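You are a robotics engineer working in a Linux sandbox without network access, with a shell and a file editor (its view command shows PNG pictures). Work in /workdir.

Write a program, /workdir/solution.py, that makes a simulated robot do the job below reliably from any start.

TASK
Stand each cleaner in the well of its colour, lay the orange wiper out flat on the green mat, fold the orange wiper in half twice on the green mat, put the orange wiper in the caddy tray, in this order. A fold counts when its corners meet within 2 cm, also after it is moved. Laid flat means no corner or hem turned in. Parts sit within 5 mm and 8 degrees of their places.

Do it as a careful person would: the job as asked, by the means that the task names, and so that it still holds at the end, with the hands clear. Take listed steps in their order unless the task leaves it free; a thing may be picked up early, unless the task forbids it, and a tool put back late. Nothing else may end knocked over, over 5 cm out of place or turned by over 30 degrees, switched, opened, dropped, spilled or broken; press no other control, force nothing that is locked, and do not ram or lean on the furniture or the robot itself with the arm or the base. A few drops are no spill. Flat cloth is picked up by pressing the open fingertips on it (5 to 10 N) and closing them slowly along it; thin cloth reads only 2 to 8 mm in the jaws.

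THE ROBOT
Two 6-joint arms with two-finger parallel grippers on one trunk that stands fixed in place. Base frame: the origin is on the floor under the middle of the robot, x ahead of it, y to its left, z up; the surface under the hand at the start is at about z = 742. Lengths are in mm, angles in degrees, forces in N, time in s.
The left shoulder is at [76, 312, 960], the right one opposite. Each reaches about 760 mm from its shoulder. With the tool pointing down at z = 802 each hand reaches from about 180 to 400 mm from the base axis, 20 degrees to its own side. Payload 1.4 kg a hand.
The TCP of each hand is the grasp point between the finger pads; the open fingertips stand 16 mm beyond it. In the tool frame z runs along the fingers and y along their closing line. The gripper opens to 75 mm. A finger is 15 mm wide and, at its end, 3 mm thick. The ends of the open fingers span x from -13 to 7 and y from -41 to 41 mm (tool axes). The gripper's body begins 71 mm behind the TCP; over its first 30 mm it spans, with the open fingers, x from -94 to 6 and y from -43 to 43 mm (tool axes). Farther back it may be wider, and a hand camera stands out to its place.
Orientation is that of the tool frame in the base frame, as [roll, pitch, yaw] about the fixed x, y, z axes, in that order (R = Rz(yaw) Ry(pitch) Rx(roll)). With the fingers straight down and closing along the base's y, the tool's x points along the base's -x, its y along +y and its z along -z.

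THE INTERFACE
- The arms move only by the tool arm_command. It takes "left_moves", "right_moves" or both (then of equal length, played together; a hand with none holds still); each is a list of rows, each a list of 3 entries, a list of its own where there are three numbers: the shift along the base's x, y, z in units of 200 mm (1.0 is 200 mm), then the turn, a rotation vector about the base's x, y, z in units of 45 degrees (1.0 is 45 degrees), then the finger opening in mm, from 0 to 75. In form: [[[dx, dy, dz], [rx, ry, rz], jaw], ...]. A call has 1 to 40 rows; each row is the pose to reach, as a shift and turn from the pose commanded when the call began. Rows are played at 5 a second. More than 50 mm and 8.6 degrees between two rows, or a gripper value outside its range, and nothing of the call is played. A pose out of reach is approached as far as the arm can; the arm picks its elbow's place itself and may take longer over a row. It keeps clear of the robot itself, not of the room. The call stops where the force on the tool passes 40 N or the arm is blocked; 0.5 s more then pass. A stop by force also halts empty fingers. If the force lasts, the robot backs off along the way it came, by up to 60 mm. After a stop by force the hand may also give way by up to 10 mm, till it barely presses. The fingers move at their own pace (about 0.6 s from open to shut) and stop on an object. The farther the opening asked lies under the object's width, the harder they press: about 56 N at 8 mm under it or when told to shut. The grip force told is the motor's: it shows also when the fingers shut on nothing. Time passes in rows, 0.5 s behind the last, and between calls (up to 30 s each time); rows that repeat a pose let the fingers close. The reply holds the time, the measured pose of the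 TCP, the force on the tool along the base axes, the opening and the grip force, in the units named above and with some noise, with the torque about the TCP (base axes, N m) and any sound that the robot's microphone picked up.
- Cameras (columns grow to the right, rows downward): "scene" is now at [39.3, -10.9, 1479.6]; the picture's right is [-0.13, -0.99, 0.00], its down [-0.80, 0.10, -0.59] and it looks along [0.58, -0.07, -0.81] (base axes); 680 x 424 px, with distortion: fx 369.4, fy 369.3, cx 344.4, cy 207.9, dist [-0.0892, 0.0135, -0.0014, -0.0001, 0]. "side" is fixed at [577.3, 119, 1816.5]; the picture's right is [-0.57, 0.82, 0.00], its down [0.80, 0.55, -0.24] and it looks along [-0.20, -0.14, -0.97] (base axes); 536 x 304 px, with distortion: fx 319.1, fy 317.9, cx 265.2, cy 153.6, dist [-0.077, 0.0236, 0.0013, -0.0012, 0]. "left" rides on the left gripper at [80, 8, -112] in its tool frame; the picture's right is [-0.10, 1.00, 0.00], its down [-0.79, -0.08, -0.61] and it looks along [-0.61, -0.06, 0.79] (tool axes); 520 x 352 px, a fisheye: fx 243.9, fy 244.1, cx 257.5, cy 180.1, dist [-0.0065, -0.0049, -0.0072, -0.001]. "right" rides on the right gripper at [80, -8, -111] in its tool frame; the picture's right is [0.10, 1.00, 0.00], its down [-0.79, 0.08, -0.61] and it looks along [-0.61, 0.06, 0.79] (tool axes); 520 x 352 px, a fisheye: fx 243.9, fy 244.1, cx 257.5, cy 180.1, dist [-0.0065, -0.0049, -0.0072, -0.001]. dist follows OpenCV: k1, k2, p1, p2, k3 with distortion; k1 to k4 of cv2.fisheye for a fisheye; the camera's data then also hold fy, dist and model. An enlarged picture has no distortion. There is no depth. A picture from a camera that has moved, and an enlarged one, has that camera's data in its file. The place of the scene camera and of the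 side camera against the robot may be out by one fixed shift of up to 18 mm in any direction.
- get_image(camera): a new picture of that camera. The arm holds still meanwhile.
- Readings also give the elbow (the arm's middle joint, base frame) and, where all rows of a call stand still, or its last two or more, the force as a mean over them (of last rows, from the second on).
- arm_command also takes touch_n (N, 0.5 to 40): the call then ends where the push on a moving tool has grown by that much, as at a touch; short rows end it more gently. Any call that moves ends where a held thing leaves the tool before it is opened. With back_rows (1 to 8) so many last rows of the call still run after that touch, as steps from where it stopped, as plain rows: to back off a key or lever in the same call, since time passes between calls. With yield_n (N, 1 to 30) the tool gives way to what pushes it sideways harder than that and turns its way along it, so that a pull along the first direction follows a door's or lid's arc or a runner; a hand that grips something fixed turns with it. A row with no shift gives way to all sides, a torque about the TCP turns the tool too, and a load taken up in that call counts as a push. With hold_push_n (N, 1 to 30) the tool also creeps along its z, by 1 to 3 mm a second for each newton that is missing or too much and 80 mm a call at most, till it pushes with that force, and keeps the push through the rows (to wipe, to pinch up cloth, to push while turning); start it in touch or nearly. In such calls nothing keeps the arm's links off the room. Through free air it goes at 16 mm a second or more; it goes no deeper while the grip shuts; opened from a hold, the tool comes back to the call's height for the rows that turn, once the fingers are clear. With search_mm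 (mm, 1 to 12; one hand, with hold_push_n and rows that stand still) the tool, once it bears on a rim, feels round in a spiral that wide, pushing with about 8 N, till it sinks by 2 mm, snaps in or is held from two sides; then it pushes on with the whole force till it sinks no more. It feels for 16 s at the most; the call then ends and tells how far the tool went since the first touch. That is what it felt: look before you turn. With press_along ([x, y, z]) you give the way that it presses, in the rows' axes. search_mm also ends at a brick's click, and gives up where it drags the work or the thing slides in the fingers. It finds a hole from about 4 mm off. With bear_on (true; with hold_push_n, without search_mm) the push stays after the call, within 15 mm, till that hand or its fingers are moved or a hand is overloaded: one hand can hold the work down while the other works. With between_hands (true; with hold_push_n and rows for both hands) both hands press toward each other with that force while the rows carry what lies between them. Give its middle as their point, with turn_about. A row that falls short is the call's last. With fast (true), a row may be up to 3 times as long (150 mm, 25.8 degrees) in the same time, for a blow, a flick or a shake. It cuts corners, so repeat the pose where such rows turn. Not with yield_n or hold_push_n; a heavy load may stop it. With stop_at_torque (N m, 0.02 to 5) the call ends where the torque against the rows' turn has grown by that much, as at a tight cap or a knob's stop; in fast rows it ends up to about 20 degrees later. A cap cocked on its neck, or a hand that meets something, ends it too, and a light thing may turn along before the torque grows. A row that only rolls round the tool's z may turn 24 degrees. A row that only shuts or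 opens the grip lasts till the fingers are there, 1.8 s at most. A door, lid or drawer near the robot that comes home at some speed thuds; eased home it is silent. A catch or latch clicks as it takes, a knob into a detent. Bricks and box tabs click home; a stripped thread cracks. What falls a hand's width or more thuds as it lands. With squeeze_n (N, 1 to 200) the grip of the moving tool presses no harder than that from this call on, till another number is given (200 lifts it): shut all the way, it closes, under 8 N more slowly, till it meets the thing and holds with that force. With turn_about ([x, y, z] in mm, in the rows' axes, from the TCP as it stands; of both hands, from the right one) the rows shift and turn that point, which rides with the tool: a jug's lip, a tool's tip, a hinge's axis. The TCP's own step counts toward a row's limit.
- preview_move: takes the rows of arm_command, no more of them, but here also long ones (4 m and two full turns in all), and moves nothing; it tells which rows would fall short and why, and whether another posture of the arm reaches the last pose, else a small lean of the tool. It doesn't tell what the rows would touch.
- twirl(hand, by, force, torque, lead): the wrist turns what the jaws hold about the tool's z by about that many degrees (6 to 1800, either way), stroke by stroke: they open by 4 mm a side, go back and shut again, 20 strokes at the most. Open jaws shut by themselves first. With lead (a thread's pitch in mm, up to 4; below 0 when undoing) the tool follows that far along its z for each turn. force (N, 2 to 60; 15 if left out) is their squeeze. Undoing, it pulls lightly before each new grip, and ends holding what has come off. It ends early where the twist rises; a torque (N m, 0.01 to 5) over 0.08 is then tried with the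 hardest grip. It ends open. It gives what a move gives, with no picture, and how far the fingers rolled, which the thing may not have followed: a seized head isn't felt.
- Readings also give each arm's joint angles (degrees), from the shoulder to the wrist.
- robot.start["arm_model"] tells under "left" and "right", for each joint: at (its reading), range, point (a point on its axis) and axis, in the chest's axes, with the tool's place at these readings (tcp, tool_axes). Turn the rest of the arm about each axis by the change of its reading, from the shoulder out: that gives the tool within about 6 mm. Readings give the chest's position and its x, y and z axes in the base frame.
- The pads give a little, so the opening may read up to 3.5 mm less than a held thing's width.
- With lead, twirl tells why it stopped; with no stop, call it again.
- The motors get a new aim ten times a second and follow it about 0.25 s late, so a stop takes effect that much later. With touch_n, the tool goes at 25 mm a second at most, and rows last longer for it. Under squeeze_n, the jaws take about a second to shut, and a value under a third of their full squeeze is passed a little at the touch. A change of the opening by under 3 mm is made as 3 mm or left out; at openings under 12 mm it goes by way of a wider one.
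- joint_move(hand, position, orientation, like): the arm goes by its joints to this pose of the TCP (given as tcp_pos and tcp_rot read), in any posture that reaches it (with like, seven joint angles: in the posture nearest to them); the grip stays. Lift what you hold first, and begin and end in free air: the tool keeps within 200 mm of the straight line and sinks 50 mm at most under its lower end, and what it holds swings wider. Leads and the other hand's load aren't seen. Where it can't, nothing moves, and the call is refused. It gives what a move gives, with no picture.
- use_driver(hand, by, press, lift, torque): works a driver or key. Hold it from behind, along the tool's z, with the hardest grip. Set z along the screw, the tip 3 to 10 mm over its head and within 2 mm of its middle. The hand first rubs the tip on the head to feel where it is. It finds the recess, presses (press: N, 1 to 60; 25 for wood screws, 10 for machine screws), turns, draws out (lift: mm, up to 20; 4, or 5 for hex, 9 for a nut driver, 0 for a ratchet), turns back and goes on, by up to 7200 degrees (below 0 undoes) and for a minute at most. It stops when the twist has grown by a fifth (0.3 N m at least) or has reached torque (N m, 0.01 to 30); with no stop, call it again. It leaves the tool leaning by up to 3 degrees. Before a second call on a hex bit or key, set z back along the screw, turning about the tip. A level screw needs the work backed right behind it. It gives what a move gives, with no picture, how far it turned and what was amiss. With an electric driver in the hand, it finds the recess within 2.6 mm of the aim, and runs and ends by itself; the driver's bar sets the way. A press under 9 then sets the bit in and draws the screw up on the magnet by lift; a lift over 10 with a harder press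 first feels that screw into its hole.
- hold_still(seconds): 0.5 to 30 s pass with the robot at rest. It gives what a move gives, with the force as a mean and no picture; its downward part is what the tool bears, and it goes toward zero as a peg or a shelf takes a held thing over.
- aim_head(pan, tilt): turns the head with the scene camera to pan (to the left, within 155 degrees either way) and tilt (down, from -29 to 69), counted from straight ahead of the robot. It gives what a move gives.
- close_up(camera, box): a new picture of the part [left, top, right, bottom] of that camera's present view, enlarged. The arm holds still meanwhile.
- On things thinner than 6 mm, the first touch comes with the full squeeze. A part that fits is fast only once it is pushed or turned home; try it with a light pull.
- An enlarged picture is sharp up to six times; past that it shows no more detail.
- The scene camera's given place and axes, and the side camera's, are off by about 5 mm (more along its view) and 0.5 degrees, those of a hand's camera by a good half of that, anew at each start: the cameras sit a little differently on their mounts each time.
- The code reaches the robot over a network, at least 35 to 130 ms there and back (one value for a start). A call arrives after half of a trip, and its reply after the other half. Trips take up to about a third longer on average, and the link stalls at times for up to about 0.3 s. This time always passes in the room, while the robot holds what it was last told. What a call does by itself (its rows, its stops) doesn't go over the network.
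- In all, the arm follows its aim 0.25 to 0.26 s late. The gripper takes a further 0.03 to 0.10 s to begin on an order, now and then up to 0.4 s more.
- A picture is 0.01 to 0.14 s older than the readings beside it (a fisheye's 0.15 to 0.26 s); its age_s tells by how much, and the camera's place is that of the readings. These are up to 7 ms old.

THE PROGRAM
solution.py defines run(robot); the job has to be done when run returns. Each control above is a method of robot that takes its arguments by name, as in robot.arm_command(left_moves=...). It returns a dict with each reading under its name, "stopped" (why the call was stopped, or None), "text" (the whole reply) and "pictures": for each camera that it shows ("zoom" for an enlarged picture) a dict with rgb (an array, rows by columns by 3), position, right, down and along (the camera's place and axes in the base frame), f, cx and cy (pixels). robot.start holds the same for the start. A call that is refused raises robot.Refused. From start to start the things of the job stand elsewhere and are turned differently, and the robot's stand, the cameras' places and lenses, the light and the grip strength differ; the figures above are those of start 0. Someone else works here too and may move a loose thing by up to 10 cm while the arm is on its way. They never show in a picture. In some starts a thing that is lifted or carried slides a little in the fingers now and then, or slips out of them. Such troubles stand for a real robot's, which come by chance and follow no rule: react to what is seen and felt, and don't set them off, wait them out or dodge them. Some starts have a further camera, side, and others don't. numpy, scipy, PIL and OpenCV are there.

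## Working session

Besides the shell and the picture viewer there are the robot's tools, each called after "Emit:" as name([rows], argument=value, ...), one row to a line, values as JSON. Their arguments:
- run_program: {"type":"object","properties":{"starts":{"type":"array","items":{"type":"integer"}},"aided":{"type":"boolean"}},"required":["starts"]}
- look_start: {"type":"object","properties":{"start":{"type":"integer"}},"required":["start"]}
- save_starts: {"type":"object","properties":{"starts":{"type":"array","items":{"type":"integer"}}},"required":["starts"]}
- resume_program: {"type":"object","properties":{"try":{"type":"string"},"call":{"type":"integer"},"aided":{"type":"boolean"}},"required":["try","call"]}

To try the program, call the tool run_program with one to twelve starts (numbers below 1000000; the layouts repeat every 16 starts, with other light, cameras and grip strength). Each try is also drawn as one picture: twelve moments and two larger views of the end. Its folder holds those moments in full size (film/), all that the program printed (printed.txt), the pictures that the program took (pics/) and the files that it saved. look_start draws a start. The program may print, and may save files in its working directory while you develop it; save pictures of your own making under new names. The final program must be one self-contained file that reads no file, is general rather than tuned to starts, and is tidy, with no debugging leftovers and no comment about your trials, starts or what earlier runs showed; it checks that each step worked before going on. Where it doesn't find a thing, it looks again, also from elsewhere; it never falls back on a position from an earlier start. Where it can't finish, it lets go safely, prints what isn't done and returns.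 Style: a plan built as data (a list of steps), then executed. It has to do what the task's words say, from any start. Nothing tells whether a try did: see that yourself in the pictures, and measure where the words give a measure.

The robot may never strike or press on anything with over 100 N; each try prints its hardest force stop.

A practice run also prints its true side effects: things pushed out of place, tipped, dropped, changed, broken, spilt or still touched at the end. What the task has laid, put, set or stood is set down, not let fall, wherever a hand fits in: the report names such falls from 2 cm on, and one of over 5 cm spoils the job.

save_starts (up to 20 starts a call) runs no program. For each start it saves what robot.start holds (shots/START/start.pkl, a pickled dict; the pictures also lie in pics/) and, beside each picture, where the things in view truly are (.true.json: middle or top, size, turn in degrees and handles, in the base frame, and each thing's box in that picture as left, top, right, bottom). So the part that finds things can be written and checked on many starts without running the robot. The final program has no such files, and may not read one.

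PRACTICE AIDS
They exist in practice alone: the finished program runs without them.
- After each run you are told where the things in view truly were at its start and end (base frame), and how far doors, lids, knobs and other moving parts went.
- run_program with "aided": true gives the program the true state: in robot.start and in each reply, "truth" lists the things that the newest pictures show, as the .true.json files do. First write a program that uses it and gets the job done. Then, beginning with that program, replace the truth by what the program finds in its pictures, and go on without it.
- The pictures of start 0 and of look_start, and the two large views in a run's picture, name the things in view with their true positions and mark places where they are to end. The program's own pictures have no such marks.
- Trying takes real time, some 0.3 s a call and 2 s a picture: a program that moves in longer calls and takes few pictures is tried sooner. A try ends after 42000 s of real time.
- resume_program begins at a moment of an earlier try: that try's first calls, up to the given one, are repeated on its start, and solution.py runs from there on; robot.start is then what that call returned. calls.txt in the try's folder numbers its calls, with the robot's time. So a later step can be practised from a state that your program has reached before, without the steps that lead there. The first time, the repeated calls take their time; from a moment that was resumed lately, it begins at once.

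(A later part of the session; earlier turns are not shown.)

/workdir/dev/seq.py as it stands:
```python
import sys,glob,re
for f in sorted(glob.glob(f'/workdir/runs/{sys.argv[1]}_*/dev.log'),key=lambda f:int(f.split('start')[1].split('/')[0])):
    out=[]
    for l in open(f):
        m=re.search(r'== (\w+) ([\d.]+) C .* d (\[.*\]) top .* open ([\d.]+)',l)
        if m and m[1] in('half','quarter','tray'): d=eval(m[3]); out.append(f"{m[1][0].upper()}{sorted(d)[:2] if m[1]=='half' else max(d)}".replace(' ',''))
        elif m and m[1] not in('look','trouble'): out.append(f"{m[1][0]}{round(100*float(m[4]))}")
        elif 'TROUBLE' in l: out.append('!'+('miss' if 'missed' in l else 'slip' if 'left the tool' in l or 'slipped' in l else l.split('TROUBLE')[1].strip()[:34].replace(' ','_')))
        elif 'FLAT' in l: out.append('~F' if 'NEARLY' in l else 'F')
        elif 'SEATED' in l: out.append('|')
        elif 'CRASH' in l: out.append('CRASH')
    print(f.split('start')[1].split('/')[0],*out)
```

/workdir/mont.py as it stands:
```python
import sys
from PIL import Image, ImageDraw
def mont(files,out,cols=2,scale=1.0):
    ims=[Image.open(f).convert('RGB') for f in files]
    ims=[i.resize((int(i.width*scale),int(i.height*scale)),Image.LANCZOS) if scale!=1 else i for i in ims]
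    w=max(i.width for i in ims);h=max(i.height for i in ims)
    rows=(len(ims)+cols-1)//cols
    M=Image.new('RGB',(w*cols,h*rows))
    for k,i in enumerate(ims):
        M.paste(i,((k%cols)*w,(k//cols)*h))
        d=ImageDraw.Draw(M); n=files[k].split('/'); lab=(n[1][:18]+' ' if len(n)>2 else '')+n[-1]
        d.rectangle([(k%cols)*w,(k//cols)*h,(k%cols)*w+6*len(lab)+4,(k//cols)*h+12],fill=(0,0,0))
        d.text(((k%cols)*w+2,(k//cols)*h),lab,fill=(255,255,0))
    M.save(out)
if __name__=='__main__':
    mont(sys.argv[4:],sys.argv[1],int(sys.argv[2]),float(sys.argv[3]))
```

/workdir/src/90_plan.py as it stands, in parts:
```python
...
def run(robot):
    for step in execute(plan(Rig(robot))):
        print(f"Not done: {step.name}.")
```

Emit:
run_program(starts=[120,121,122,123,124,125,126,127,128,129,130,131], aided=true)

```text
start 120: the program ran to its end; ended at 580 s after 273 calls; force stops 0; side effects: none; picture: runs/081_start120/film.png
truly, at the start (base frame, mm): contact cleaner can middle [688.0, 130.0, 802.0], turned 134.0 degrees; alcohol bottle middle [607.0, 212.0, 790.0], turned -26.0 degrees; swab tube middle [502.0, 162.0, 785.0], turned -116.0 degrees; grease pen middle [617.0, 310.0, 795.0], turned -88.0 degrees; orange wiper middle [334.0, -63.0, 764.0], its own corners [[382.0, 26.0, 750.0], [389.0, -71.0, 743.0], [308.0, -124.0, 743.0], [319.0, 15.0, 789.0]], 21% lying open; green mat top [360.0, -95.0, 742.0], turned 90.0 degrees; caddy tray top [294.0, 230.0, 744.0], turned 90.0 degrees; blue lead middle [294.0, 533.0, 743.0]; black lead middle [294.0, 431.0, 743.0]; brown lead middle [294.0, 635.0, 743.0]; blue plug middle [422.0, 509.0, 746.0], turned -90.0 degrees; black plug middle [422.0, 455.0, 746.0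], turned -90.0 degrees; blue plug middle [422.0, 557.0, 746.0], turned -90.0 degrees; black plug middle [422.0, 407.0, 746.0], turned -90.0 degrees; brown plug middle [422.0, 611.0, 746.0], turned -90.0 degrees; brown plug middle [422.0, 659.0, 746.0], turned -90.0 degrees
truly, at the end (base frame, mm): contact cleaner can middle [688.0, 130.0, 802.0], turned 134.0 degrees; alcohol bottle middle [607.0, 212.0, 790.0], turned -26.0 degrees; swab tube middle [502.0, 162.0, 785.0], turned -116.0 degrees; grease pen middle [617.0, 310.0, 795.0], turned -88.0 degrees; orange wiper middle [502.0, -58.0, 751.0], its own corners [[450.0, 26.0, 752.0], [545.0, -208.0, 743.0], [401.0, -124.0, 743.0], [501.0, 101.0, 741.0]], 49% lying open; green mat top [360.0, -95.0, 742.0], turned 90.0 degrees; caddy tray top [294.0, 230.0, 744.0], turned 90.0 degrees; blue lead middle [294.0, 533.0, 743.0]; black lead middle [294.0, 431.0, 743.0]; blue work t-shirt middle [374.0, -616.0, 786.0], its own corners (two of the hem, then the upper outer ends) [[472.0, -659.0, 742.0], [440.0, -640.0, 741.0], [471.0, -576.0, 770.0], [470.0, -591.0, 744.0]], the middle of its top edge [315.0, -595.0, 819.0], 12% lying open; blue plug middle [422.0, 509.0, 746.0], turned -90.0 degrees; black plug middle [422.0, 455.0, 746.0], turned -90.0 degrees; brown lead middle [294.0, 635.0, 743.0]; blue plug middle [422.0, 557.0, 746.0], turned -90.0 degrees; black plug middle [422.0, 407.0, 746.0], turned -90.0 degrees; brown plug middle [422.0, 611.0, 746.0], turned -90.0 degrees
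Trouble: the fingers have missed the wiper.
Trouble: the fingers have missed the wiper.

start 121: the program ran to its end; ended at 581 s after 258 calls; force stops 0; side effects: none; picture: runs/081_start121/film.png
truly, at the start (base frame, mm): contact cleaner can middle [624.0, 85.0, 802.0], turned 12.0 degrees; alcohol bottle middle [555.0, 56.0, 790.0], turned 8.0 degrees; swab tube middle [574.0, 169.0, 785.0], turned -34.0 degrees; grease pen middle [667.0, 160.0, 795.0], turned -120.0 degrees; orange wiper middle [423.0, -177.0, 762.0], its own corners [[484.0, -103.0, 751.0], [480.0, -197.0, 743.0], [365.0, -209.0, 743.0], [421.0, -99.0, 752.0]], 22% lying open; green mat top [410.0, -195.0, 742.0], turned 90.0 degrees; caddy tray top [344.0, 130.0, 744.0], turned 90.0 degrees; cleaning caddy middle [375.0, 130.0, 759.0], turned -90.0 degrees; black lead middle [344.0, 331.0, 743.0]; black plug middle [472.0, 307.0, 746.0], turned -90.0 degrees; black plug middle [472.0, 355.0, 746.0], turned -90.0 degrees; blue lead middle [344.0, 433.0, 743.0]; blue plug middle [472.0, 409.0, 746.0], turned -90.0 degrees; blue plug middle [472.0, 457.0, 746.0], turned -90.0 degrees; brown lead middle [344.0, 535.0, 743.0]
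truly, at the end (base frame, mm): contact cleaner can middle [624.0, 85.0, 802.0], turned 12.0 degrees; alcohol bottle middle [555.0, 56.0, 790.0], turned 8.0 degrees; swab tube middle [574.0, 169.0, 785.0], turned -34.0 degrees; grease pen middle [667.0, 160.0, 795.0], turned -120.0 degrees; orange wiper middle [403.0, -168.0, 745.0], its own corners [[250.0, -302.0, 743.0], [540.0, -315.0, 743.0], [550.0, -32.0, 758.0], [270.0, -27.0, 752.0]], 95% lying open; green mat top [410.0, -195.0, 742.0], turned 90.0 degrees; caddy tray top [344.0, 130.0, 744.0], turned 90.0 degrees; blue lead middle [344.0, 433.0, 743.0]; brown lead middle [344.0, 535.0, 743.0]; black lead middle [344.0, 331.0, 743.0]; blue plug middle [472.0, 457.0, 746.0], turned -90.0 degrees; brown plug middle [472.0, 511.0, 746.0], turned -90.0 degrees; blue plug middle [472.0, 409.0, 746.0], turned -90.0 degrees; brown plug middle [472.0, 559.0, 746.0], turned -90.0 degrees; black plug middle [472.0, 355.0, 746.0], turned -90.0 degrees; blue work t-shirt middle [424.0, -716.0, 786.0], its own corners (two of the hem, then the upper outer ends) [[522.0, -759.0, 742.0], [490.0, -740.0, 741.0], [520.0, -676.0, 770.0], [520.0, -691.0, 744.0]], the middle of its top edge [365.0, -695.0, 819.0], 12% lying open
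Trouble: a move ended early: stopped in row 12 (right hand): the held thing left the tool; the commanded pose is now the measured one.
Trouble: the fingers have missed the wiper.

start 122: the program ran to its end; ended at 598 s after 286 calls; force stops 0; side effects: none; picture: runs/081_start122/film.png
truly, at the start (base frame, mm): contact cleaner can middle [686.0, -32.0, 802.0], turned 31.0 degrees; alcohol bottle middle [716.0, 134.0, 790.0], turned -144.0 degrees; swab tube middle [542.0, 122.0, 785.0], turned -55.0 degrees; grease pen middle [527.0, 227.0, 795.0], turned -98.0 degrees; orange wiper middle [358.0, -252.0, 759.0], its own corners [[478.0, -240.0, 743.0], [410.0, -305.0, 743.0], [278.0, -251.0, 743.0], [297.0, -155.0, 743.0]], 29% lying open; green mat top [360.0, -195.0, 742.0], turned 90.0 degrees; caddy tray top [294.0, 130.0, 744.0], turned 90.0 degrees; blue lead middle [294.0, 433.0, 743.0]; brown lead middle [294.0, 535.0, 743.0]; black lead middle [294.0, 331.0, 743.0]; blue plug middle [422.0, 457.0, 746.0], turned -90.0 degrees; blue plug middle [422.0, 409.0, 746.0], turned -90.0 degrees; brown plug middle [422.0, 511.0, 746.0], turned -90.0 degrees; black plug middle [422.0, 355.0, 746.0], turned -90.0 degrees; brown plug middle [422.0, 559.0, 746.0], turned -90.0 degrees; black plug middle [422.0, 307.0, 746.0], turned -90.0 degrees
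truly, at the end (base frame, mm): contact cleaner can middle [686.0, -32.0, 802.0], turned 31.0 degrees; alcohol bottle middle [716.0, 134.0, 790.0], turned -144.0 degrees; swab tube middle [542.0, 122.0, 785.0], turned -55.0 degrees; grease pen middle [527.0, 227.0, 795.0], turned -98.0 degrees; orange wiper middle [413.0, -149.0, 750.0], its own corners [[481.0, -196.0, 750.0], [492.0, -33.0, 746.0], [301.0, -25.0, 743.0], [303.0, -248.0, 743.0]], 62% lying open; green mat top [360.0, -195.0, 742.0], turned 90.0 degrees; caddy tray top [294.0, 130.0, 744.0], turned 90.0 degrees; blue lead middle [294.0, 433.0, 743.0]; brown lead middle [294.0, 535.0, 743.0]; blue plug middle [422.0, 457.0, 746.0], turned -90.0 degrees; brown plug middle [422.0, 511.0, 746.0], turned -90.0 degrees; blue plug middle [422.0, 409.0, 746.0], turned -90.0 degrees; brown plug middle [422.0, 559.0, 746.0], turned -90.0 degrees; black lead middle [294.0, 331.0, 743.0]; black plug middle [422.0, 355.0, 746.0], turned -90.0 degrees; blue work t-shirt middle [374.0, -716.0, 786.0], its own corners (two of the hem, then the upper outer ends) [[473.0, -759.0, 742.0], [440.0, -740.0, 741.0], [471.0, -676.0, 770.0], [470.0, -691.0, 744.0]], the middle of its top edge [315.0, -695.0, 819.0], 12% lying open

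start 123: the program ran to its end; ended at 568 s after 307 calls; force stops 0; side effects: none; picture: runs/081_start123/film.png
truly, at the start (base frame, mm): contact cleaner can middle [611.0, 264.0, 802.0], turned -97.0 degrees; alcohol bottle middle [505.0, 226.0, 790.0], turned -3.0 degrees; swab tube middle [613.0, 140.0, 785.0], turned 56.0 degrees; grease pen middle [596.0, 348.0, 795.0], turned -112.0 degrees; orange wiper middle [417.0, -51.0, 760.0], its own corners [[508.0, -3.0, 756.0], [471.0, -86.0, 743.0], [354.0, -55.0, 743.0], [382.0, 34.0, 744.0]], 23% lying open; green mat top [360.0, -45.0, 742.0], turned 90.0 degrees; caddy tray top [294.0, 280.0, 744.0], turned 90.0 degrees; black lead middle [294.0, 481.0, 743.0]; blue lead middle [294.0, 583.0, 743.0]; brown lead middle [294.0, 685.0, 743.0]; black plug middle [422.0, 505.0, 746.0], turned -90.0 degrees; blue plug middle [422.0, 559.0, 746.0], turned -90.0 degrees; black plug middle [422.0, 457.0, 746.0], turned -90.0 degrees; blue plug middle [422.0, 607.0, 746.0], turned -90.0 degrees; brown plug middle [422.0, 661.0, 746.0], turned -90.0 degrees; cleaning caddy middle [325.0, 280.0, 759.0], turned -90.0 degrees
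truly, at the end (base frame, mm): contact cleaner can middle [611.0, 264.0, 802.0], turned -97.0 degrees; alcohol bottle middle [505.0, 226.0, 790.0], turned -3.0 degrees; swab tube middle [613.0, 140.0, 785.0], turned 56.0 degrees; grease pen middle [596.0, 348.0, 795.0], turned -112.0 degrees; orange wiper middle [400.0, -59.0, 744.0], its own corners [[266.0, 97.0, 743.0], [534.0, 64.0, 763.0], [530.0, -207.0, 759.0], [248.0, -197.0, 743.0]], 97% lying open; green mat top [360.0, -45.0, 742.0], turned 90.0 degrees; caddy tray top [294.0, 280.0, 744.0], turned 90.0 degrees; blue work t-shirt middle [374.0, -566.0, 786.0], its own corners (two of the hem, then the upper outer ends) [[472.0, -609.0, 742.0], [440.0, -590.0, 741.0], [471.0, -526.0, 770.0], [470.0, -540.0, 744.0]], the middle of its top edge [315.0, -545.0, 819.0], 12% lying open; black lead middle [294.0, 481.0, 743.0]; blue lead middle [294.0, 583.0, 743.0]; black plug middle [422.0, 505.0, 746.0], turned -90.0 degrees; black plug middle [422.0, 457.0, 746.0], turned -90.0 degrees; blue plug middle [422.0, 559.0, 746.0], turned -90.0 degrees; blue plug middle [422.0, 607.0, 746.0], turned -90.0 degrees; brown lead middle [294.0, 685.0, 743.0]; brown plug middle [422.0, 661.0, 746.0], turned -90.0 degrees
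Trouble: the fingers have missed the wiper.

start 124: the program ran to its end; ended at 385 s after 217 calls; force stops 0; side effects: none; picture: runs/081_start124/film.png
truly, at the start (base frame, mm): contact cleaner can middle [498.0, 244.0, 802.0], turned 94.0 degrees; alcohol bottle middle [670.0, 160.0, 790.0], turned -174.0 degrees; swab tube middle [612.0, 35.0, 785.0], turned -156.0 degrees; grease pen middle [600.0, 335.0, 795.0], turned -63.0 degrees; orange wiper middle [363.0, -74.0, 764.0], its own corners [[449.0, -60.0, 753.0], [394.0, -117.0, 743.0], [321.0, -111.0, 773.0], [349.0, 18.0, 743.0]], 22% lying open; green mat top [360.0, -45.0, 742.0], turned 90.0 degrees; caddy tray top [294.0, 280.0, 744.0], turned 90.0 degrees; cleaning caddy middle [325.0, 280.0, 759.0], turned -90.0 degrees; black plug middle [422.0, 457.0, 746.0], turned -90.0 degrees; black lead middle [294.0, 481.0, 743.0]; black plug middle [422.0, 505.0, 746.0], turned -90.0 degrees; blue plug middle [422.0, 559.0, 746.0], turned -90.0 degrees
truly, at the end (base frame, mm): contact cleaner can middle [498.0, 244.0, 802.0], turned 94.0 degrees; alcohol bottle middle [670.0, 160.0, 790.0], turned -174.0 degrees; swab tube middle [612.0, 35.0, 785.0], turned -156.0 degrees; grease pen middle [600.0, 335.0, 795.0], turned -63.0 degrees; orange wiper middle [301.0, 305.0, 749.0], its own corners [[384.0, 245.0, 745.0], [281.0, 298.0, 751.0], [378.0, 239.0, 754.0], [381.0, 245.0, 748.0]], 25% lying open; green mat top [360.0, -45.0, 742.0], turned 90.0 degrees; caddy tray top [294.0, 280.0, 744.0], turned 90.0 degrees; blue work t-shirt middle [374.0, -566.0, 786.0], its own corners (two of the hem, then the upper outer ends) [[472.0, -609.0, 742.0], [440.0, -590.0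, 741.0], [470.0, -526.0, 770.0], [470.0, -541.0, 744.0]], the middle of its top edge [315.0, -545.0, 819.0], 12% lying open; black lead middle [294.0, 481.0, 743.0]; blue lead middle [294.0, 583.0, 743.0]; black plug middle [422.0, 505.0, 746.0], turned -90.0 degrees; black plug middle [422.0, 457.0, 746.0], turned -90.0 degrees; blue plug middle [422.0, 559.0, 746.0], turned -90.0 degrees; blue plug middle [422.0, 607.0, 746.0], turned -90.0 degrees; brown lead middle [294.0, 685.0, 743.0]; brown plug middle [422.0, 661.0, 746.0], turned -90.0 degrees

start 125: the program ran to its end; ended at 371 s after 196 calls; force stops 0; side effects: none; picture: runs/081_start125/film.png
truly, at the start (base frame, mm): contact cleaner can middle [674.0, 68.0, 802.0], turned -38.0 degrees; alcohol bottle middle [613.0, 153.0, 790.0], turned 20.0 degrees; swab tube middle [512.0, 53.0, 785.0], turned 20.0 degrees; grease pen middle [504.0, 214.0, 795.0], turned -81.0 degrees; orange wiper middle [313.0, -187.0, 757.0], its own corners [[402.0, -110.0, 745.0], [382.0, -196.0, 743.0], [289.0, -248.0, 743.0], [199.0, -129.0, 743.0]], 36% lying open; green mat top [360.0, -195.0, 742.0], turned 90.0 degrees; caddy tray top [294.0, 130.0, 744.0], turned 90.0 degrees; blue lead middle [294.0, 433.0, 743.0]; brown lead middle [294.0, 535.0, 743.0]; black lead middle [294.0, 331.0, 743.0]; blue plug middle [422.0, 457.0, 746.0], turned -90.0 degrees; blue plug middle [422.0, 409.0, 746.0], turned -90.0 degrees; brown plug middle [422.0, 511.0, 746.0], turned -90.0 degrees; black plug middle [422.0, 355.0, 746.0], turned -90.0 degrees; brown plug middle [422.0, 559.0, 746.0], turned -90.0 degrees; black plug middle [422.0, 307.0, 746.0], turned -90.0 degrees
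truly, at the end (base frame, mm): contact cleaner can middle [674.0, 68.0, 802.0], turned -38.0 degrees; alcohol bottle middle [613.0, 153.0, 790.0], turned 20.0 degrees; swab tube middle [512.0, 53.0, 785.0], turned 20.0 degrees; grease pen middle [504.0, 214.0, 795.0], turned -81.0 degrees; orange wiper middle [307.0, 139.0, 750.0], its own corners [[367.0, 62.0, 746.0], [362.0, 63.0, 745.0], [377.0, 69.0, 755.0], [371.0, 62.0, 750.0]], 25% lying open; green mat top [360.0, -195.0, 742.0], turned 90.0 degrees; caddy tray top [294.0, 130.0, 744.0], turned 90.0 degrees; blue lead middle [294.0, 433.0, 743.0]; brown lead middle [294.0, 535.0, 743.0]; blue plug middle [422.0, 457.0, 746.0], turned -90.0 degrees; brown plug middle [422.0, 511.0, 746.0], turned -90.0 degrees; blue plug middle [422.0, 409.0, 746.0], turned -90.0 degrees; brown plug middle [422.0, 559.0, 746.0], turned -90.0 degrees; black lead middle [294.0, 331.0, 743.0]; black plug middle [422.0, 355.0, 746.0], turned -90.0 degrees; blue work t-shirt middle [374.0, -716.0, 786.0], its own corners (two of the hem, then the upper outer ends) [[473.0, -759.0, 742.0], [440.0, -740.0, 741.0], [471.0, -676.0, 770.0], [470.0, -691.0, 744.0]], the middle of its top edge [315.0, -695.0, 819.0], 12% lying open

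start 126: the program ran to its end; ended at 590 s after 283 calls; force stops 0; side effects: none; picture: runs/081_start126/film.png
truly, at the start (base frame, mm): contact cleaner can middle [682.0, 131.0, 802.0], turned 47.0 degrees; alcohol bottle middle [740.0, 215.0, 790.0], turned 22.0 degrees; swab tube middle [551.0, 196.0, 785.0], turned 41.0 degrees; grease pen middle [540.0, 322.0, 795.0], turned -89.0 degrees; orange wiper middle [376.0, -100.0, 767.0], its own corners [[460.0, -80.0, 743.0], [405.0, -141.0, 743.0], [326.0, -117.0, 778.0], [401.0, -23.0, 752.0]], 18% lying open; green mat top [410.0, -95.0, 742.0], turned 90.0 degrees; caddy tray top [344.0, 230.0, 744.0], turned 90.0 degrees; cleaning caddy middle [375.0, 230.0, 759.0], turned -90.0 degrees; black lead middle [344.0, 431.0, 743.0]; black plug middle [472.0, 407.0, 746.0], turned -90.0 degrees; black plug middle [472.0, 455.0, 746.0], turned -90.0 degrees; blue lead middle [344.0, 533.0, 743.0]; blue plug middle [472.0, 509.0, 746.0], turned -90.0 degrees; blue plug middle [472.0, 557.0, 746.0], turned -90.0 degrees
truly, at the end (base frame, mm): contact cleaner can middle [682.0, 131.0, 802.0], turned 47.0 degrees; alcohol bottle middle [740.0, 215.0, 790.0], turned 22.0 degrees; swab tube middle [551.0, 196.0, 785.0], turned 41.0 degrees; grease pen middle [540.0, 322.0, 795.0], turned -89.0 degrees; orange wiper middle [411.0, -116.0, 745.0], its own corners [[491.0, 40.0, 761.0], [258.0, -1.0, 751.0], [296.0, -276.0, 745.0], [517.0, -239.0, 767.0]], 87% lying open; green mat top [410.0, -95.0, 742.0], turned 90.0 degrees; caddy tray top [344.0, 230.0, 744.0], turned 90.0 degrees; blue lead middle [344.0, 533.0, 743.0]; black lead middle [344.0, 431.0, 743.0]; blue work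 t-shirt middle [424.0, -616.0, 786.0], its own corners (two of the hem, then the upper outer ends) [[522.0, -659.0, 742.0], [490.0, -640.0, 741.0], [520.0, -576.0, 770.0], [520.0, -591.0, 744.0]], the middle of its top edge [365.0, -595.0, 819.0], 12% lying open; brown lead middle [344.0, 635.0, 743.0]; blue plug middle [472.0, 509.0, 746.0], turned -90.0 degrees; black plug middle [472.0, 455.0, 746.0], turned -90.0 degrees; blue plug middle [472.0, 557.0, 746.0], turned -90.0 degrees; black plug middle [472.0, 407.0, 746.0], turned -90.0 degrees; brown plug middle [472.0, 611.0, 746.0], turned -90.0 degrees
Trouble: the fingers have missed the wiper.
Trouble: the fingers have missed the wiper.
Trouble: the fingers have missed the wiper.

start 127: the program ran to its end; ended at 607 s after 290 calls; force stops 0; side effects: none; picture: runs/081_start127/film.png
truly, at the start (base frame, mm): contact cleaner can middle [671.0, -37.0, 802.0], turned -24.0 degrees; alcohol bottle middle [626.0, 198.0, 790.0], turned -37.0 degrees; swab tube middle [544.0, 136.0, 785.0], turned -111.0 degrees; grease pen middle [565.0, 223.0, 795.0], turned -104.0 degrees; orange wiper middle [406.0, -109.0, 761.0], its own corners [[489.0, -46.0, 745.0], [456.0, -137.0, 743.0], [335.0, -127.0, 743.0], [428.0, -26.0, 774.0]], 23% lying open; green mat top [410.0, -145.0, 742.0], turned 90.0 degrees; caddy tray top [344.0, 180.0, 744.0], turned 90.0 degrees; blue lead middle [344.0, 483.0, 743.0]; black lead middle [344.0, 381.0, 743.0]; brown lead middle [344.0, 585.0, 743.0]; blue plug middle [472.0, 459.0, 746.0], turned -90.0 degrees; blue plug middle [472.0, 507.0, 746.0], turned -90.0 degrees; black plug middle [472.0, 405.0, 746.0], turned -90.0 degrees; brown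 plug middle [472.0, 561.0, 746.0], turned -90.0 degrees; black plug middle [472.0, 357.0, 746.0], turned -90.0 degrees; brown plug middle [472.0, 609.0, 746.0], turned -90.0 degrees
truly, at the end (base frame, mm): contact cleaner can middle [671.0, -37.0, 802.0], turned -24.0 degrees; alcohol bottle middle [626.0, 198.0, 790.0], turned -37.0 degrees; swab tube middle [544.0, 136.0, 785.0], turned -111.0 degrees; grease pen middle [565.0, 223.0, 795.0], turned -104.0 degrees; orange wiper middle [497.0, -127.0, 748.0], its own corners [[431.0, -5.0, 745.0], [513.0, -287.0, 752.0], [462.0, -273.0, 757.0], [384.0, -9.0, 743.0]], 48% lying open; green mat top [410.0, -145.0, 742.0], turned 90.0 degrees; caddy tray top [344.0, 180.0, 744.0], turned 90.0 degrees; blue lead middle [344.0, 483.0, 743.0]; brown lead middle [344.0, 585.0, 743.0]; black lead middle [344.0, 381.0, 743.0]; blue plug middle [472.0, 507.0, 746.0], turned -90.0 degrees; blue plug middle [472.0, 459.0, 746.0], turned -90.0 degrees; blue work t-shirt middle [424.0, -666.0, 786.0], its own corners (two of the hem, then the upper outer ends) [[522.0, -709.0, 742.0], [490.0, -690.0, 741.0], [520.0, -626.0, 770.0], [520.0, -641.0, 744.0]], the middle of its top edge [365.0, -645.0, 819.0], 12% lying open; brown plug middle [472.0, 561.0, 746.0], turned -90.0 degrees; black plug middle [472.0, 405.0, 746.0], turned -90.0 degrees; brown plug middle [472.0, 609.0, 746.0], turned -90.0 degrees

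start 128: the program ran to its end; ended at 593 s after 262 calls; force stops 0; side effects: none; picture: runs/081_start128/film.png
truly, at the start (base frame, mm): contact cleaner can middle [615.0, 213.0, 802.0], turned 18.0 degrees; alcohol bottle middle [652.0, 84.0, 790.0], turned 108.0 degrees; swab tube middle [548.0, 140.0, 785.0], turned -62.0 degrees; grease pen middle [538.0, 192.0, 795.0], turned -80.0 degrees; orange wiper middle [439.0, -210.0, 762.0], its own corners [[526.0, -153.0, 743.0], [497.0, -240.0, 743.0], [386.0, -220.0, 743.0], [422.0, -129.0, 752.0]], 26% lying open; green mat top [410.0, -145.0, 742.0], turned 90.0 degrees; caddy tray top [344.0, 180.0, 744.0], turned 90.0 degrees; blue lead middle [344.0, 483.0, 743.0]; black lead middle [344.0, 381.0, 743.0]; brown lead middle [344.0, 585.0, 743.0]; blue plug middle [472.0, 459.0, 746.0], turned -90.0 degrees; blue plug middle [472.0, 507.0, 746.0], turned -90.0 degrees; black plug middle [472.0, 405.0, 746.0], turned -90.0 degrees; brown plug middle [472.0, 561.0, 746.0], turned -90.0 degrees; black plug middle [472.0, 357.0, 746.0], turned -90.0 degrees; brown plug middle [472.0, 609.0, 746.0], turned -90.0 degrees
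truly, at the end (base frame, mm): contact cleaner can middle [615.0, 213.0, 802.0], turned 18.0 degrees; alcohol bottle middle [652.0, 84.0, 790.0], turned 108.0 degrees; swab tube middle [548.0, 140.0, 785.0], turned -62.0 degrees; grease pen middle [538.0, 192.0, 795.0], turned -80.0 degrees; orange wiper middle [461.0, -37.0, 749.0], its own corners [[318.0, 22.0, 743.0], [530.0, 15.0, 751.0], [558.0, -218.0, 769.0], [550.0, 51.0, 741.0]], 45% lying open; green mat top [410.0, -145.0, 742.0], turned 90.0 degrees; caddy tray top [344.0, 180.0, 744.0], turned 90.0 degrees; blue lead middle [344.0, 483.0, 743.0]; brown lead middle [344.0, 585.0, 743.0]; black lead middle [344.0, 381.0, 743.0]; blue plug middle [472.0, 507.0, 746.0], turned -90.0 degrees; blue plug middle [472.0, 459.0, 746.0], turned -90.0 degrees; blue work t-shirt middle [424.0, -666.0, 786.0], its own corners (two of the hem, then the upper outer ends) [[522.0, -709.0, 742.0], [490.0, -690.0, 741.0], [520.0, -626.0, 770.0], [520.0, -641.0, 744.0]], the middle of its top edge [365.0, -645.0, 819.0], 12% lying open; brown plug middle [472.0, 561.0, 746.0], turned -90.0 degrees; black plug middle [472.0, 405.0, 746.0], turned -90.0 degrees; brown plug middle [472.0, 609.0, 746.0], turned -90.0 degrees

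start 129: the program ran to its end; ended at 426 s after 253 calls; force stops 0; side effects: none; picture: runs/081_start129/film.png
truly, at the start (base frame, mm): contact cleaner can middle [619.0, -45.0, 802.0], turned 47.0 degrees; alcohol bottle middle [634.0, 82.0, 790.0], turned 151.0 degrees; swab tube middle [627.0, -135.0, 785.0], turned 178.0 degrees; grease pen middle [486.0, 128.0, 795.0], turned -60.0 degrees; orange wiper middle [339.0, -208.0, 759.0], its own corners [[448.0, -200.0, 746.0], [380.0, -253.0, 743.0], [254.0, -195.0, 745.0], [343.0, -118.0, 757.0]], 27% lying open; green mat top [360.0, -245.0, 742.0], turned 90.0 degrees; caddy tray top [294.0, 80.0, 744.0], turned 90.0 degrees; blue lead middle [294.0, 383.0, 743.0]; brown lead middle [294.0, 485.0, 743.0]; blue plug middle [422.0, 407.0, 746.0], turned -90.0 degrees; brown plug middle [422.0, 461.0, 746.0], turned -90.0 degrees; blue plug middle [422.0, 359.0, 746.0], turned -90.0 degrees; black lead middle [294.0, 281.0, 743.0]; brown plug middle [422.0, 509.0, 746.0], turned -90.0 degrees; black plug middle [422.0, 305.0, 746.0], turned -90.0 degrees; black plug middle [422.0, 257.0, 746.0], turned -90.0 degrees
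truly, at the end (base frame, mm): contact cleaner can middle [619.0, -45.0, 802.0], turned 47.0 degrees; alcohol bottle middle [634.0, 82.0, 790.0], turned 151.0 degrees; swab tube middle [627.0, -135.0, 785.0], turned 178.0 degrees; grease pen middle [486.0, 128.0, 795.0], turned -60.0 degrees; orange wiper middle [304.0, 88.0, 749.0], its own corners [[367.0, 12.0, 745.0], [376.0, 29.0, 753.0], [370.0, 11.0, 750.0], [369.0, 11.0, 747.0]], 25% lying open; green mat top [360.0, -245.0, 742.0], turned 90.0 degrees; caddy tray top [294.0, 80.0, 744.0], turned 90.0 degrees; brown lead middle [294.0, 485.0, 743.0]; blue lead middle [294.0, 383.0, 743.0]; brown plug middle [422.0, 509.0, 746.0], turned -90.0 degrees; brown plug middle [422.0, 461.0, 746.0], turned -90.0 degrees; blue plug middle [422.0, 407.0, 746.0], turned -90.0 degrees; blue plug middle [422.0, 359.0, 746.0], turned -90.0 degrees; black lead middle [294.0, 281.0, 743.0]; black plug middle [422.0, 305.0, 746.0], turned -90.0 degrees; blue work t-shirt middle [374.0, -766.0, 786.0], its own corners (two of the hem, then the upper outer ends) [[472.0, -809.0, 742.0], [440.0, -790.0, 741.0], [470.0, -726.0, 770.0], [470.0, -741.0, 744.0]], the middle of its top edge [315.0, -745.0, 819.0], 12% lying open
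Trouble: the end of the wiper does not rise from the mat.
Trouble: the end of the wiper does not rise from the mat.

start 130: the program ran to its end; ended at 608 s after 315 calls; force stops 0; side effects: none; picture: runs/081_start130/film.png
truly, at the start (base frame, mm): contact cleaner can middle [621.0, 71.0, 802.0], turned 49.0 degrees; alcohol bottle middle [662.0, -186.0, 790.0], turned -121.0 degrees; swab tube middle [610.0, -21.0, 785.0], turned -82.0 degrees; grease pen middle [540.0, 108.0, 795.0], turned -113.0 degrees; orange wiper middle [430.0, -224.0, 759.0], its own corners [[546.0, -219.0, 745.0], [480.0, -278.0, 743.0], [341.0, -205.0, 744.0], [394.0, -110.0, 752.0]], 30% lying open; green mat top [410.0, -245.0, 742.0], turned 90.0 degrees; caddy tray top [344.0, 80.0, 744.0], turned 90.0 degrees; blue lead middle [344.0, 383.0, 743.0]; brown lead middle [344.0, 485.0, 743.0]; black lead middle [344.0, 281.0, 743.0]; blue plug middle [472.0, 407.0, 746.0], turned -90.0 degrees; brown plug middle [472.0, 461.0, 746.0], turned -90.0 degrees; blue plug middle [472.0, 359.0, 746.0], turned -90.0 degrees; brown plug middle [472.0, 509.0, 746.0], turned -90.0 degrees; black plug middle [472.0, 305.0, 746.0], turned -90.0 degrees; black plug middle [472.0, 257.0, 746.0], turned -90.0 degrees
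truly, at the end (base frame, mm): contact cleaner can middle [621.0, 71.0, 802.0], turned 49.0 degrees; alcohol bottle middle [662.0, -186.0, 790.0], turned -121.0 degrees; swab tube middle [610.0, -21.0, 785.0], turned -82.0 degrees; grease pen middle [540.0, 108.0, 795.0], turned -113.0 degrees; orange wiper middle [384.0, -200.0, 744.0], its own corners [[515.0, -355.0, 743.0], [534.0, -68.0, 759.0], [259.0, -55.0, 743.0], [224.0, -333.0, 743.0]], 97% lying open; green mat top [410.0, -245.0, 742.0], turned 90.0 degrees; caddy tray top [344.0, 80.0, 744.0], turned 90.0 degrees; brown lead middle [344.0, 485.0, 743.0]; blue lead middle [344.0, 383.0, 743.0]; brown plug middle [472.0, 461.0, 746.0], turned -90.0 degrees; brown plug middle [472.0, 509.0, 746.0], turned -90.0 degrees; blue plug middle [472.0, 407.0, 746.0], turned -90.0 degrees; black lead middle [344.0, 281.0, 743.0]; blue plug middle [472.0, 359.0, 746.0], turned -90.0 degrees; black plug middle [472.0, 305.0, 746.0], turned -90.0 degrees; blue work t-shirt middle [424.0, -766.0, 786.0], its own corners (two of the hem, then the upper outer ends) [[522.0, -809.0, 742.0], [490.0, -790.0, 741.0], [520.0, -726.0, 770.0], [520.0, -741.0, 744.0]], the middle of its top edge [365.0, -745.0, 819.0], 12% lying open

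start 131: the program ran to its end; ended at 565 s after 264 calls; force stops 0; side effects: none; picture: runs/081_start131/film.png
truly, at the start (base frame, mm): contact cleaner can middle [503.0, 42.0, 802.0], turned 78.0 degrees; alcohol bottle middle [603.0, 73.0, 790.0], turned 135.0 degrees; swab tube middle [517.0, 159.0, 785.0], turned -176.0 degrees; grease pen middle [502.0, 112.0, 795.0], turned -76.0 degrees; orange wiper middle [415.0, -214.0, 759.0], its own corners [[509.0, -150.0, 743.0], [477.0, -241.0, 743.0], [357.0, -245.0, 743.0], [383.0, -133.0, 766.0]], 29% lying open; green mat top [360.0, -195.0, 742.0], turned 90.0 degrees; caddy tray top [294.0, 130.0, 744.0], turned 90.0 degrees; blue lead middle [294.0, 433.0, 743.0]; brown lead middle [294.0, 535.0, 743.0]; black lead middle [294.0, 331.0, 743.0]; blue plug middle [422.0, 457.0, 746.0], turned -90.0 degrees; blue plug middle [422.0, 409.0, 746.0], turned -90.0 degrees; brown plug middle [422.0, 511.0, 746.0], turned -90.0 degrees; black plug middle [422.0, 355.0, 746.0], turned -90.0 degrees; brown plug middle [422.0, 559.0, 746.0], turned -90.0 degrees; black plug middle [422.0, 307.0, 746.0], turned -90.0 degrees
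truly, at the end (base frame, mm): contact cleaner can middle [573.0, 4.0, 762.0], turned 60.0 degrees; alcohol bottle middle [603.0, 73.0, 790.0], turned 135.0 degrees; swab tube middle [517.0, 159.0, 785.0], turned -176.0 degrees; grease pen middle [502.0, 112.0, 795.0], turned -76.0 degrees; orange wiper middle [468.0, -162.0, 749.0], its own corners [[439.0, -268.0, 749.0], [435.0, -315.0, 751.0], [331.0, -53.0, 743.0], [489.0, -36.0, 744.0]], 58% lying open; green mat top [360.0, -195.0, 742.0], turned 90.0 degrees; caddy tray top [294.0, 130.0, 744.0], turned 90.0 degrees; blue lead middle [294.0, 433.0, 743.0]; brown lead middle [294.0, 535.0, 743.0]; blue plug middle [422.0, 457.0, 746.0], turned -90.0 degrees; brown plug middle [422.0, 511.0, 746.0], turned -90.0 degrees; blue plug middle [422.0, 409.0, 746.0], turned -90.0 degrees; brown plug middle [422.0, 559.0, 746.0], turned -90.0 degrees; black lead middle [294.0, 331.0, 743.0]; black plug middle [422.0, 355.0, 746.0], turned -90.0 degrees; blue work t-shirt middle [374.0, -716.0, 786.0], its own corners (two of the hem, then the upper outer ends) [[472.0, -759.0, 742.0], [440.0, -740.0, 741.0], [470.0, -676.0, 770.0], [470.0, -691.0, 744.0]], the middle of its top edge [315.0, -695.0, 819.0], 12% lying open
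Trouble: the left hand has no room at [497. -38. 756.].
```

```bash
cd /workdir/dev; python seq.py 081 | cut -c1-420; grep -a "tunnel \[\|== quarter\|== tray\|grip" ../runs/081*/dev.log | cut -c15-190
```

```text
120 d44 l51 l77 l97 s97 l96 s97 l98 s98 !miss !miss d40 l48 l61 l49 !time_limit
121 !slip d25 d38 l49 l50 l47 l43 l43 l73 l84 l93 s95 !miss !time_limit
122 d33 d41 l40 l36 l43 l43 l49 l68 l71 l60 l71 l72 l62 !time_limit
123 d46 l63 l94 s95 s95 l98 F H[20,42] l87 s89 l98 F H[18,38] l81 l96 s95 !miss l97 !time_limit
124 d27 l64 l97 s96 l95 s96 F H[3,4] Q128 T115
125 d43 l95 s95 l99 F H[6,10] Q21 T19
126 d32 d58 l64 l51 l76 l82 !miss !miss !miss d40 l46 l65 l62 l87 !time_limit
127 d38 l62 l78 l75 l79 l96 s96 F H[5,6] Q25 d21 d23 d36 l41 l48 !time_limit
128 d32 l35 d38 l48 l49 l45 l47 l54 l56 l51 d31 l39 l45 !time_limit
129 d43 d33 l67 l83 l98 F H[2,5] !the_end_of_the_wiper_does_not_rise !the_end_of_the_wiper_does_not_rise Q12 T20
130 d31 l61 l90 s90 s85 l99 l88 s89 l96 s96 F H[9,23] Q221 l52 l97 !time_limit
131 d26 l38 l81 l95 F H[9,10] Q25 d27 d29 l32 d28 !the_left_hand_has_no_room_at_[497. l58 !time_limit
art124/dev.log:[166 t308] tunnel [100.9  11. ] 9.1 9.1 [ 1.  0.  0.  1.  2.  2.  1.  1.  2.  4.  7. 10. 10. -4.]
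art124/dev.log:[173 t316] grip 103.3 11.0 goal [251.   92.4] corner [ 245.1 -207.2]
art124/dev.log:[187 t340] == quarter 0.249 C [[255, 94, 743], [349, 11, 750], [257, 100, 750], [255, 91, 745]] d [125, 128, 10, 3, 9, 123] top 767.0 open 0.26
art124/dev.log:[217 t385] == tray 0.0 C [[383, 248, 745], [280, 301, 751], [377, 242, 754], [380, 248, 748]] d [115, 113, 9, 4, 12, 113] top 774.0 open 0.25
art125/dev.log:[146 t298] tunnel [26.1  3.5] 5.8 5.8 [12.  8.  5.  5.  4.  1.  1.  2.  2.  1.  1.  0.  0.  0.]
art125/dev.log:[152 t305] grip 26.9 3.5 goal [255.4 -37.5] corner [ 251.9 -335.5]
art125/dev.log:[166 t326] == quarter 0.255 C [[258, -36, 743], [269, -40, 743], [251, -43, 754], [256, -37, 750]] d [11, 21, 8, 7, 14, 15] top 773.0 open 0.27
art125/dev.log:[196 t370] == tray 0.0 C [[372, 72, 746], [367, 73, 745], [382, 79, 755], [376, 72, 750]] d [5, 19, 10, 5, 15, 10] top 777.0 open 0.25
art127/dev.log:[193 t404] tunnel [48.1  9.5] 9.4 9.4 [ 3.  3.  4.  8. 12.  6.  1.  0.  0.  1.  3.  3. -1. -2.]
art127/dev.log:[199 t411] grip 48.3 9.5 goal [265.5 -18.3] corner [ 270.3 -320.9]
art127/dev.log:[213 t431] == quarter 0.247 C [[274, -18, 746], [272, -35, 763], [268, -15, 748], [266, -34, 743]] d [24, 25, 19, 18, 7, 20] top 771.0 open 0.25
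art129/dev.log:[156 t301] tunnel [77.3 11. ] 1.4 1.4 [ 1.  1.  1.  1.  1.  1.  1.  2.  1.  0.  0. -0. -0.  0.]
art129/dev.log:[176 t326] tunnel [74.6 11. ] 1.7 1.7 [ 1.  1.  2.  2.  1.  1.  2.  2.  1.  4.  1. -0. -0.  0.]
art129/dev.log:[201 t355] tunnel [79.2 12.2] 4.8 5.1 [ 4.  3.  2.  5.  7.  4.  3.  5.  6.  2.  2.  1. -0. -1.]
art129/dev.log:[208 t363] grip 80.8 12.2 goal [250.8 -80.6] corner [ 256.5 -382.4]
art129/dev.log:[222 t382] == quarter 0.259 C [[261, -82, 743], [255, -86, 746], [263, -76, 746], [256, -83, 744]] d [7, 12, 10, 5, 7, 3] top 764.0 open 0.27
art129/dev.log:[253 t426] == tray 0.0 C [[371, 15, 745], [380, 32, 753], [374, 14, 750], [373, 14, 747]] d [20, 19, 3, 3, 5, 20] top 766.0 open 0.25
art130/dev.log:[251 t483] tunnel [45.  11.5] 2.6 3.2 [9. 4. 3. 3. 2. 2. 1. 1. 1. 1. 0. 0. 0. 0.]
art130/dev.log:[258 t491] grip 45.2 11.5 goal [269.3 -73.9] corner [ 273.4 -380.3]
art130/dev.log:[272 t510] == quarter 0.349 C [[229, -283, 743], [300, -73, 743], [277, -78, 744], [278, -87, 768]] d [221, 23, 25, 203, 210, 36] top 771.0 open 0.35
art131/dev.log:[145 t292] tunnel [32.2  7.7] 11.7 11.7 [ 8. 12. 14. 10.  4.  3.  2.  2.  2.  1.  1.  0. -0. -0.]
art131/dev.log:[152 t300] grip 33.5 7.7 goal [246.5 -38.2] corner [ 255.4 -344.4]
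art131/dev.log:[166 t325] == quarter 0.248 C [[256, -38, 746], [246, -47, 754], [247, -29, 760], [250, -48, 743]] d [15, 19, 25, 12, 18, 11] top 779.0 open 0.25
```

```bash
cd /workdir && python - <<'E'
import glob,subprocess
F=[]
for s in (124,125,127,129,130,131):
    g=lambda t:sorted(glob.glob(f'runs/081_start{s}/my/*_{t}.jpg'))
    F+=[g('half_zoom0')[-1],g('pushed')[0],g('tunnel')[0],g('in')[-1],g('quarter')[-1]]
subprocess.run(['python','mont.py','v/m.png','5','0.55']+F)
E
grep -a "pushed\|== half" -A1 runs/081_start{124,125,127,129,130,131}/dev.log | grep -v "half?\|^--" | cut -c15-170
```

```text
124/dev.log:[148 t285] == half 0.496 C [[255, 94, 743], [252, -201, 745], [251, -205, 746], [256, 91, 745]] d [295, 4, 296, 3, 299, 292] top 750.0 open 0.51
124/dev.log:[158 t297] pushed C [[255, 94, 743], [270, -197, 744], [270, -202, 751], [255, 90, 745]] d [291, 8, 292, 4, 296, 287] top 768.0 open 0.5
124/dev.log-[158 t297]  right tip [ 282.2 -189.7  745.8] az 91.1 lean 4.2 F [2.3, 0.8, 5.7] w 24.1 0.0
125/dev.log:[130 t276] == half 0.505 C [[259, -36, 744], [269, -40, 743], [253, -334, 743], [250, -328, 744]] d [10, 294, 6, 292, 298, 288] top 757.0 open 0
125/dev.log:[138 t286] pushed C [[259, -36, 744], [269, -40, 743], [267, -332, 745], [268, -327, 747]] d [10, 292, 5, 291, 296, 287] top 757.0 open 0.5
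125/dev.log-[138 t286]  right tip [ 280.6 -321.4  749. ] az 83.4 lean -15.6 F [-0.3, 0.4, -1.2] w 24.2 0.0
127/dev.log:[174 t380] == half 0.501 C [[274, -17, 744], [276, -313, 747], [277, -318, 750], [274, -23, 745]] d [296, 5, 295, 6, 301, 290] top 754.0 open 0.
127/dev.log:[184 t392] pushed C [[274, -18, 748], [292, -313, 742], [301, -319, 750], [268, -35, 743]] d [295, 13, 285, 18, 302, 279] top 760.0 open 0.49
127/dev.log-[184 t392]  right tip [ 308.  -304.4  747.5] az 92.6 lean 4.0 F [2.1, 0.6, 2.8] w 24.1 0.1
129/dev.log:[139 t280] == half 0.513 C [[261, -82, 745], [260, -378, 743], [259, -380, 744], [256, -83, 744]] d [296, 2, 297, 5, 298, 295] top 755.0 open 0.
129/dev.log:[148 t290] pushed C [[261, -82, 745], [260, -378, 743], [278, -379, 745], [256, -84, 744]] d [296, 18, 295, 5, 297, 294] top 758.0 open 0.51
129/dev.log-[148 t290]  right tip [ 285.6 -369.2  750.9] az 91.8 lean 3.4 F [-1.5, -0.1, 1.1] w 24.1 0.0
129/dev.log:[168 t315] pushed C [[261, -82, 745], [260, -378, 743], [281, -378, 745], [256, -84, 744]] d [296, 21, 295, 5, 296, 294] top 760.0 open 0.51
129/dev.log-[168 t315]  right tip [ 287.6 -369.5  750.4] az 91.6 lean 3.4 F [-0.7, -0.9, -0.8] w 24.1 0.0
129/dev.log:[191 t342] pushed C [[260, -83, 745], [278, -379, 742], [278, -381, 746], [255, -85, 744]] d [296, 4, 296, 5, 298, 294] top 757.0 open 0.5
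129/dev.log-[191 t342]  right tip [ 286.9 -369.2  747.4] az 90.9 lean 3.2 F [-4.6, -0.9, 7.4] w 24.1 0.7
130/dev.log:[234 t462] == half 0.507 C [[285, -367, 756], [300, -73, 743], [277, -79, 745], [276, -370, 753]] d [294, 23, 291, 9, 288, 298] top 767.0 open 0
130/dev.log:[242 t471] pushed C [[296, -368, 743], [300, -73, 743], [277, -79, 745], [296, -371, 745]] d [295, 23, 292, 3, 289, 298] top 767.0 open 0.49
130/dev.log-[242 t471]  right tip [ 303.8 -366.1  747. ] az 92.1 lean 3.7 F [-2.7, 0.0, 2.3] w 24.3 0.5
131/dev.log:[126 t267] == half 0.512 C [[256, -38, 746], [260, -328, 747], [258, -338, 743], [252, -46, 743]] d [290, 10, 292, 9, 300, 282] top 756.0 open 0
131/dev.log:[136 t279] pushed C [[256, -38, 746], [272, -329, 742], [289, -337, 745], [252, -48, 743]] d [291, 19, 291, 11, 300, 281] top 758.0 open 0.51
131/dev.log-[136 t279]  right tip [ 291.7 -328.5  747.7] az 88.1 lean 3.4 F [0.0, 1.1, 12.6] w 23.7 0.1
```

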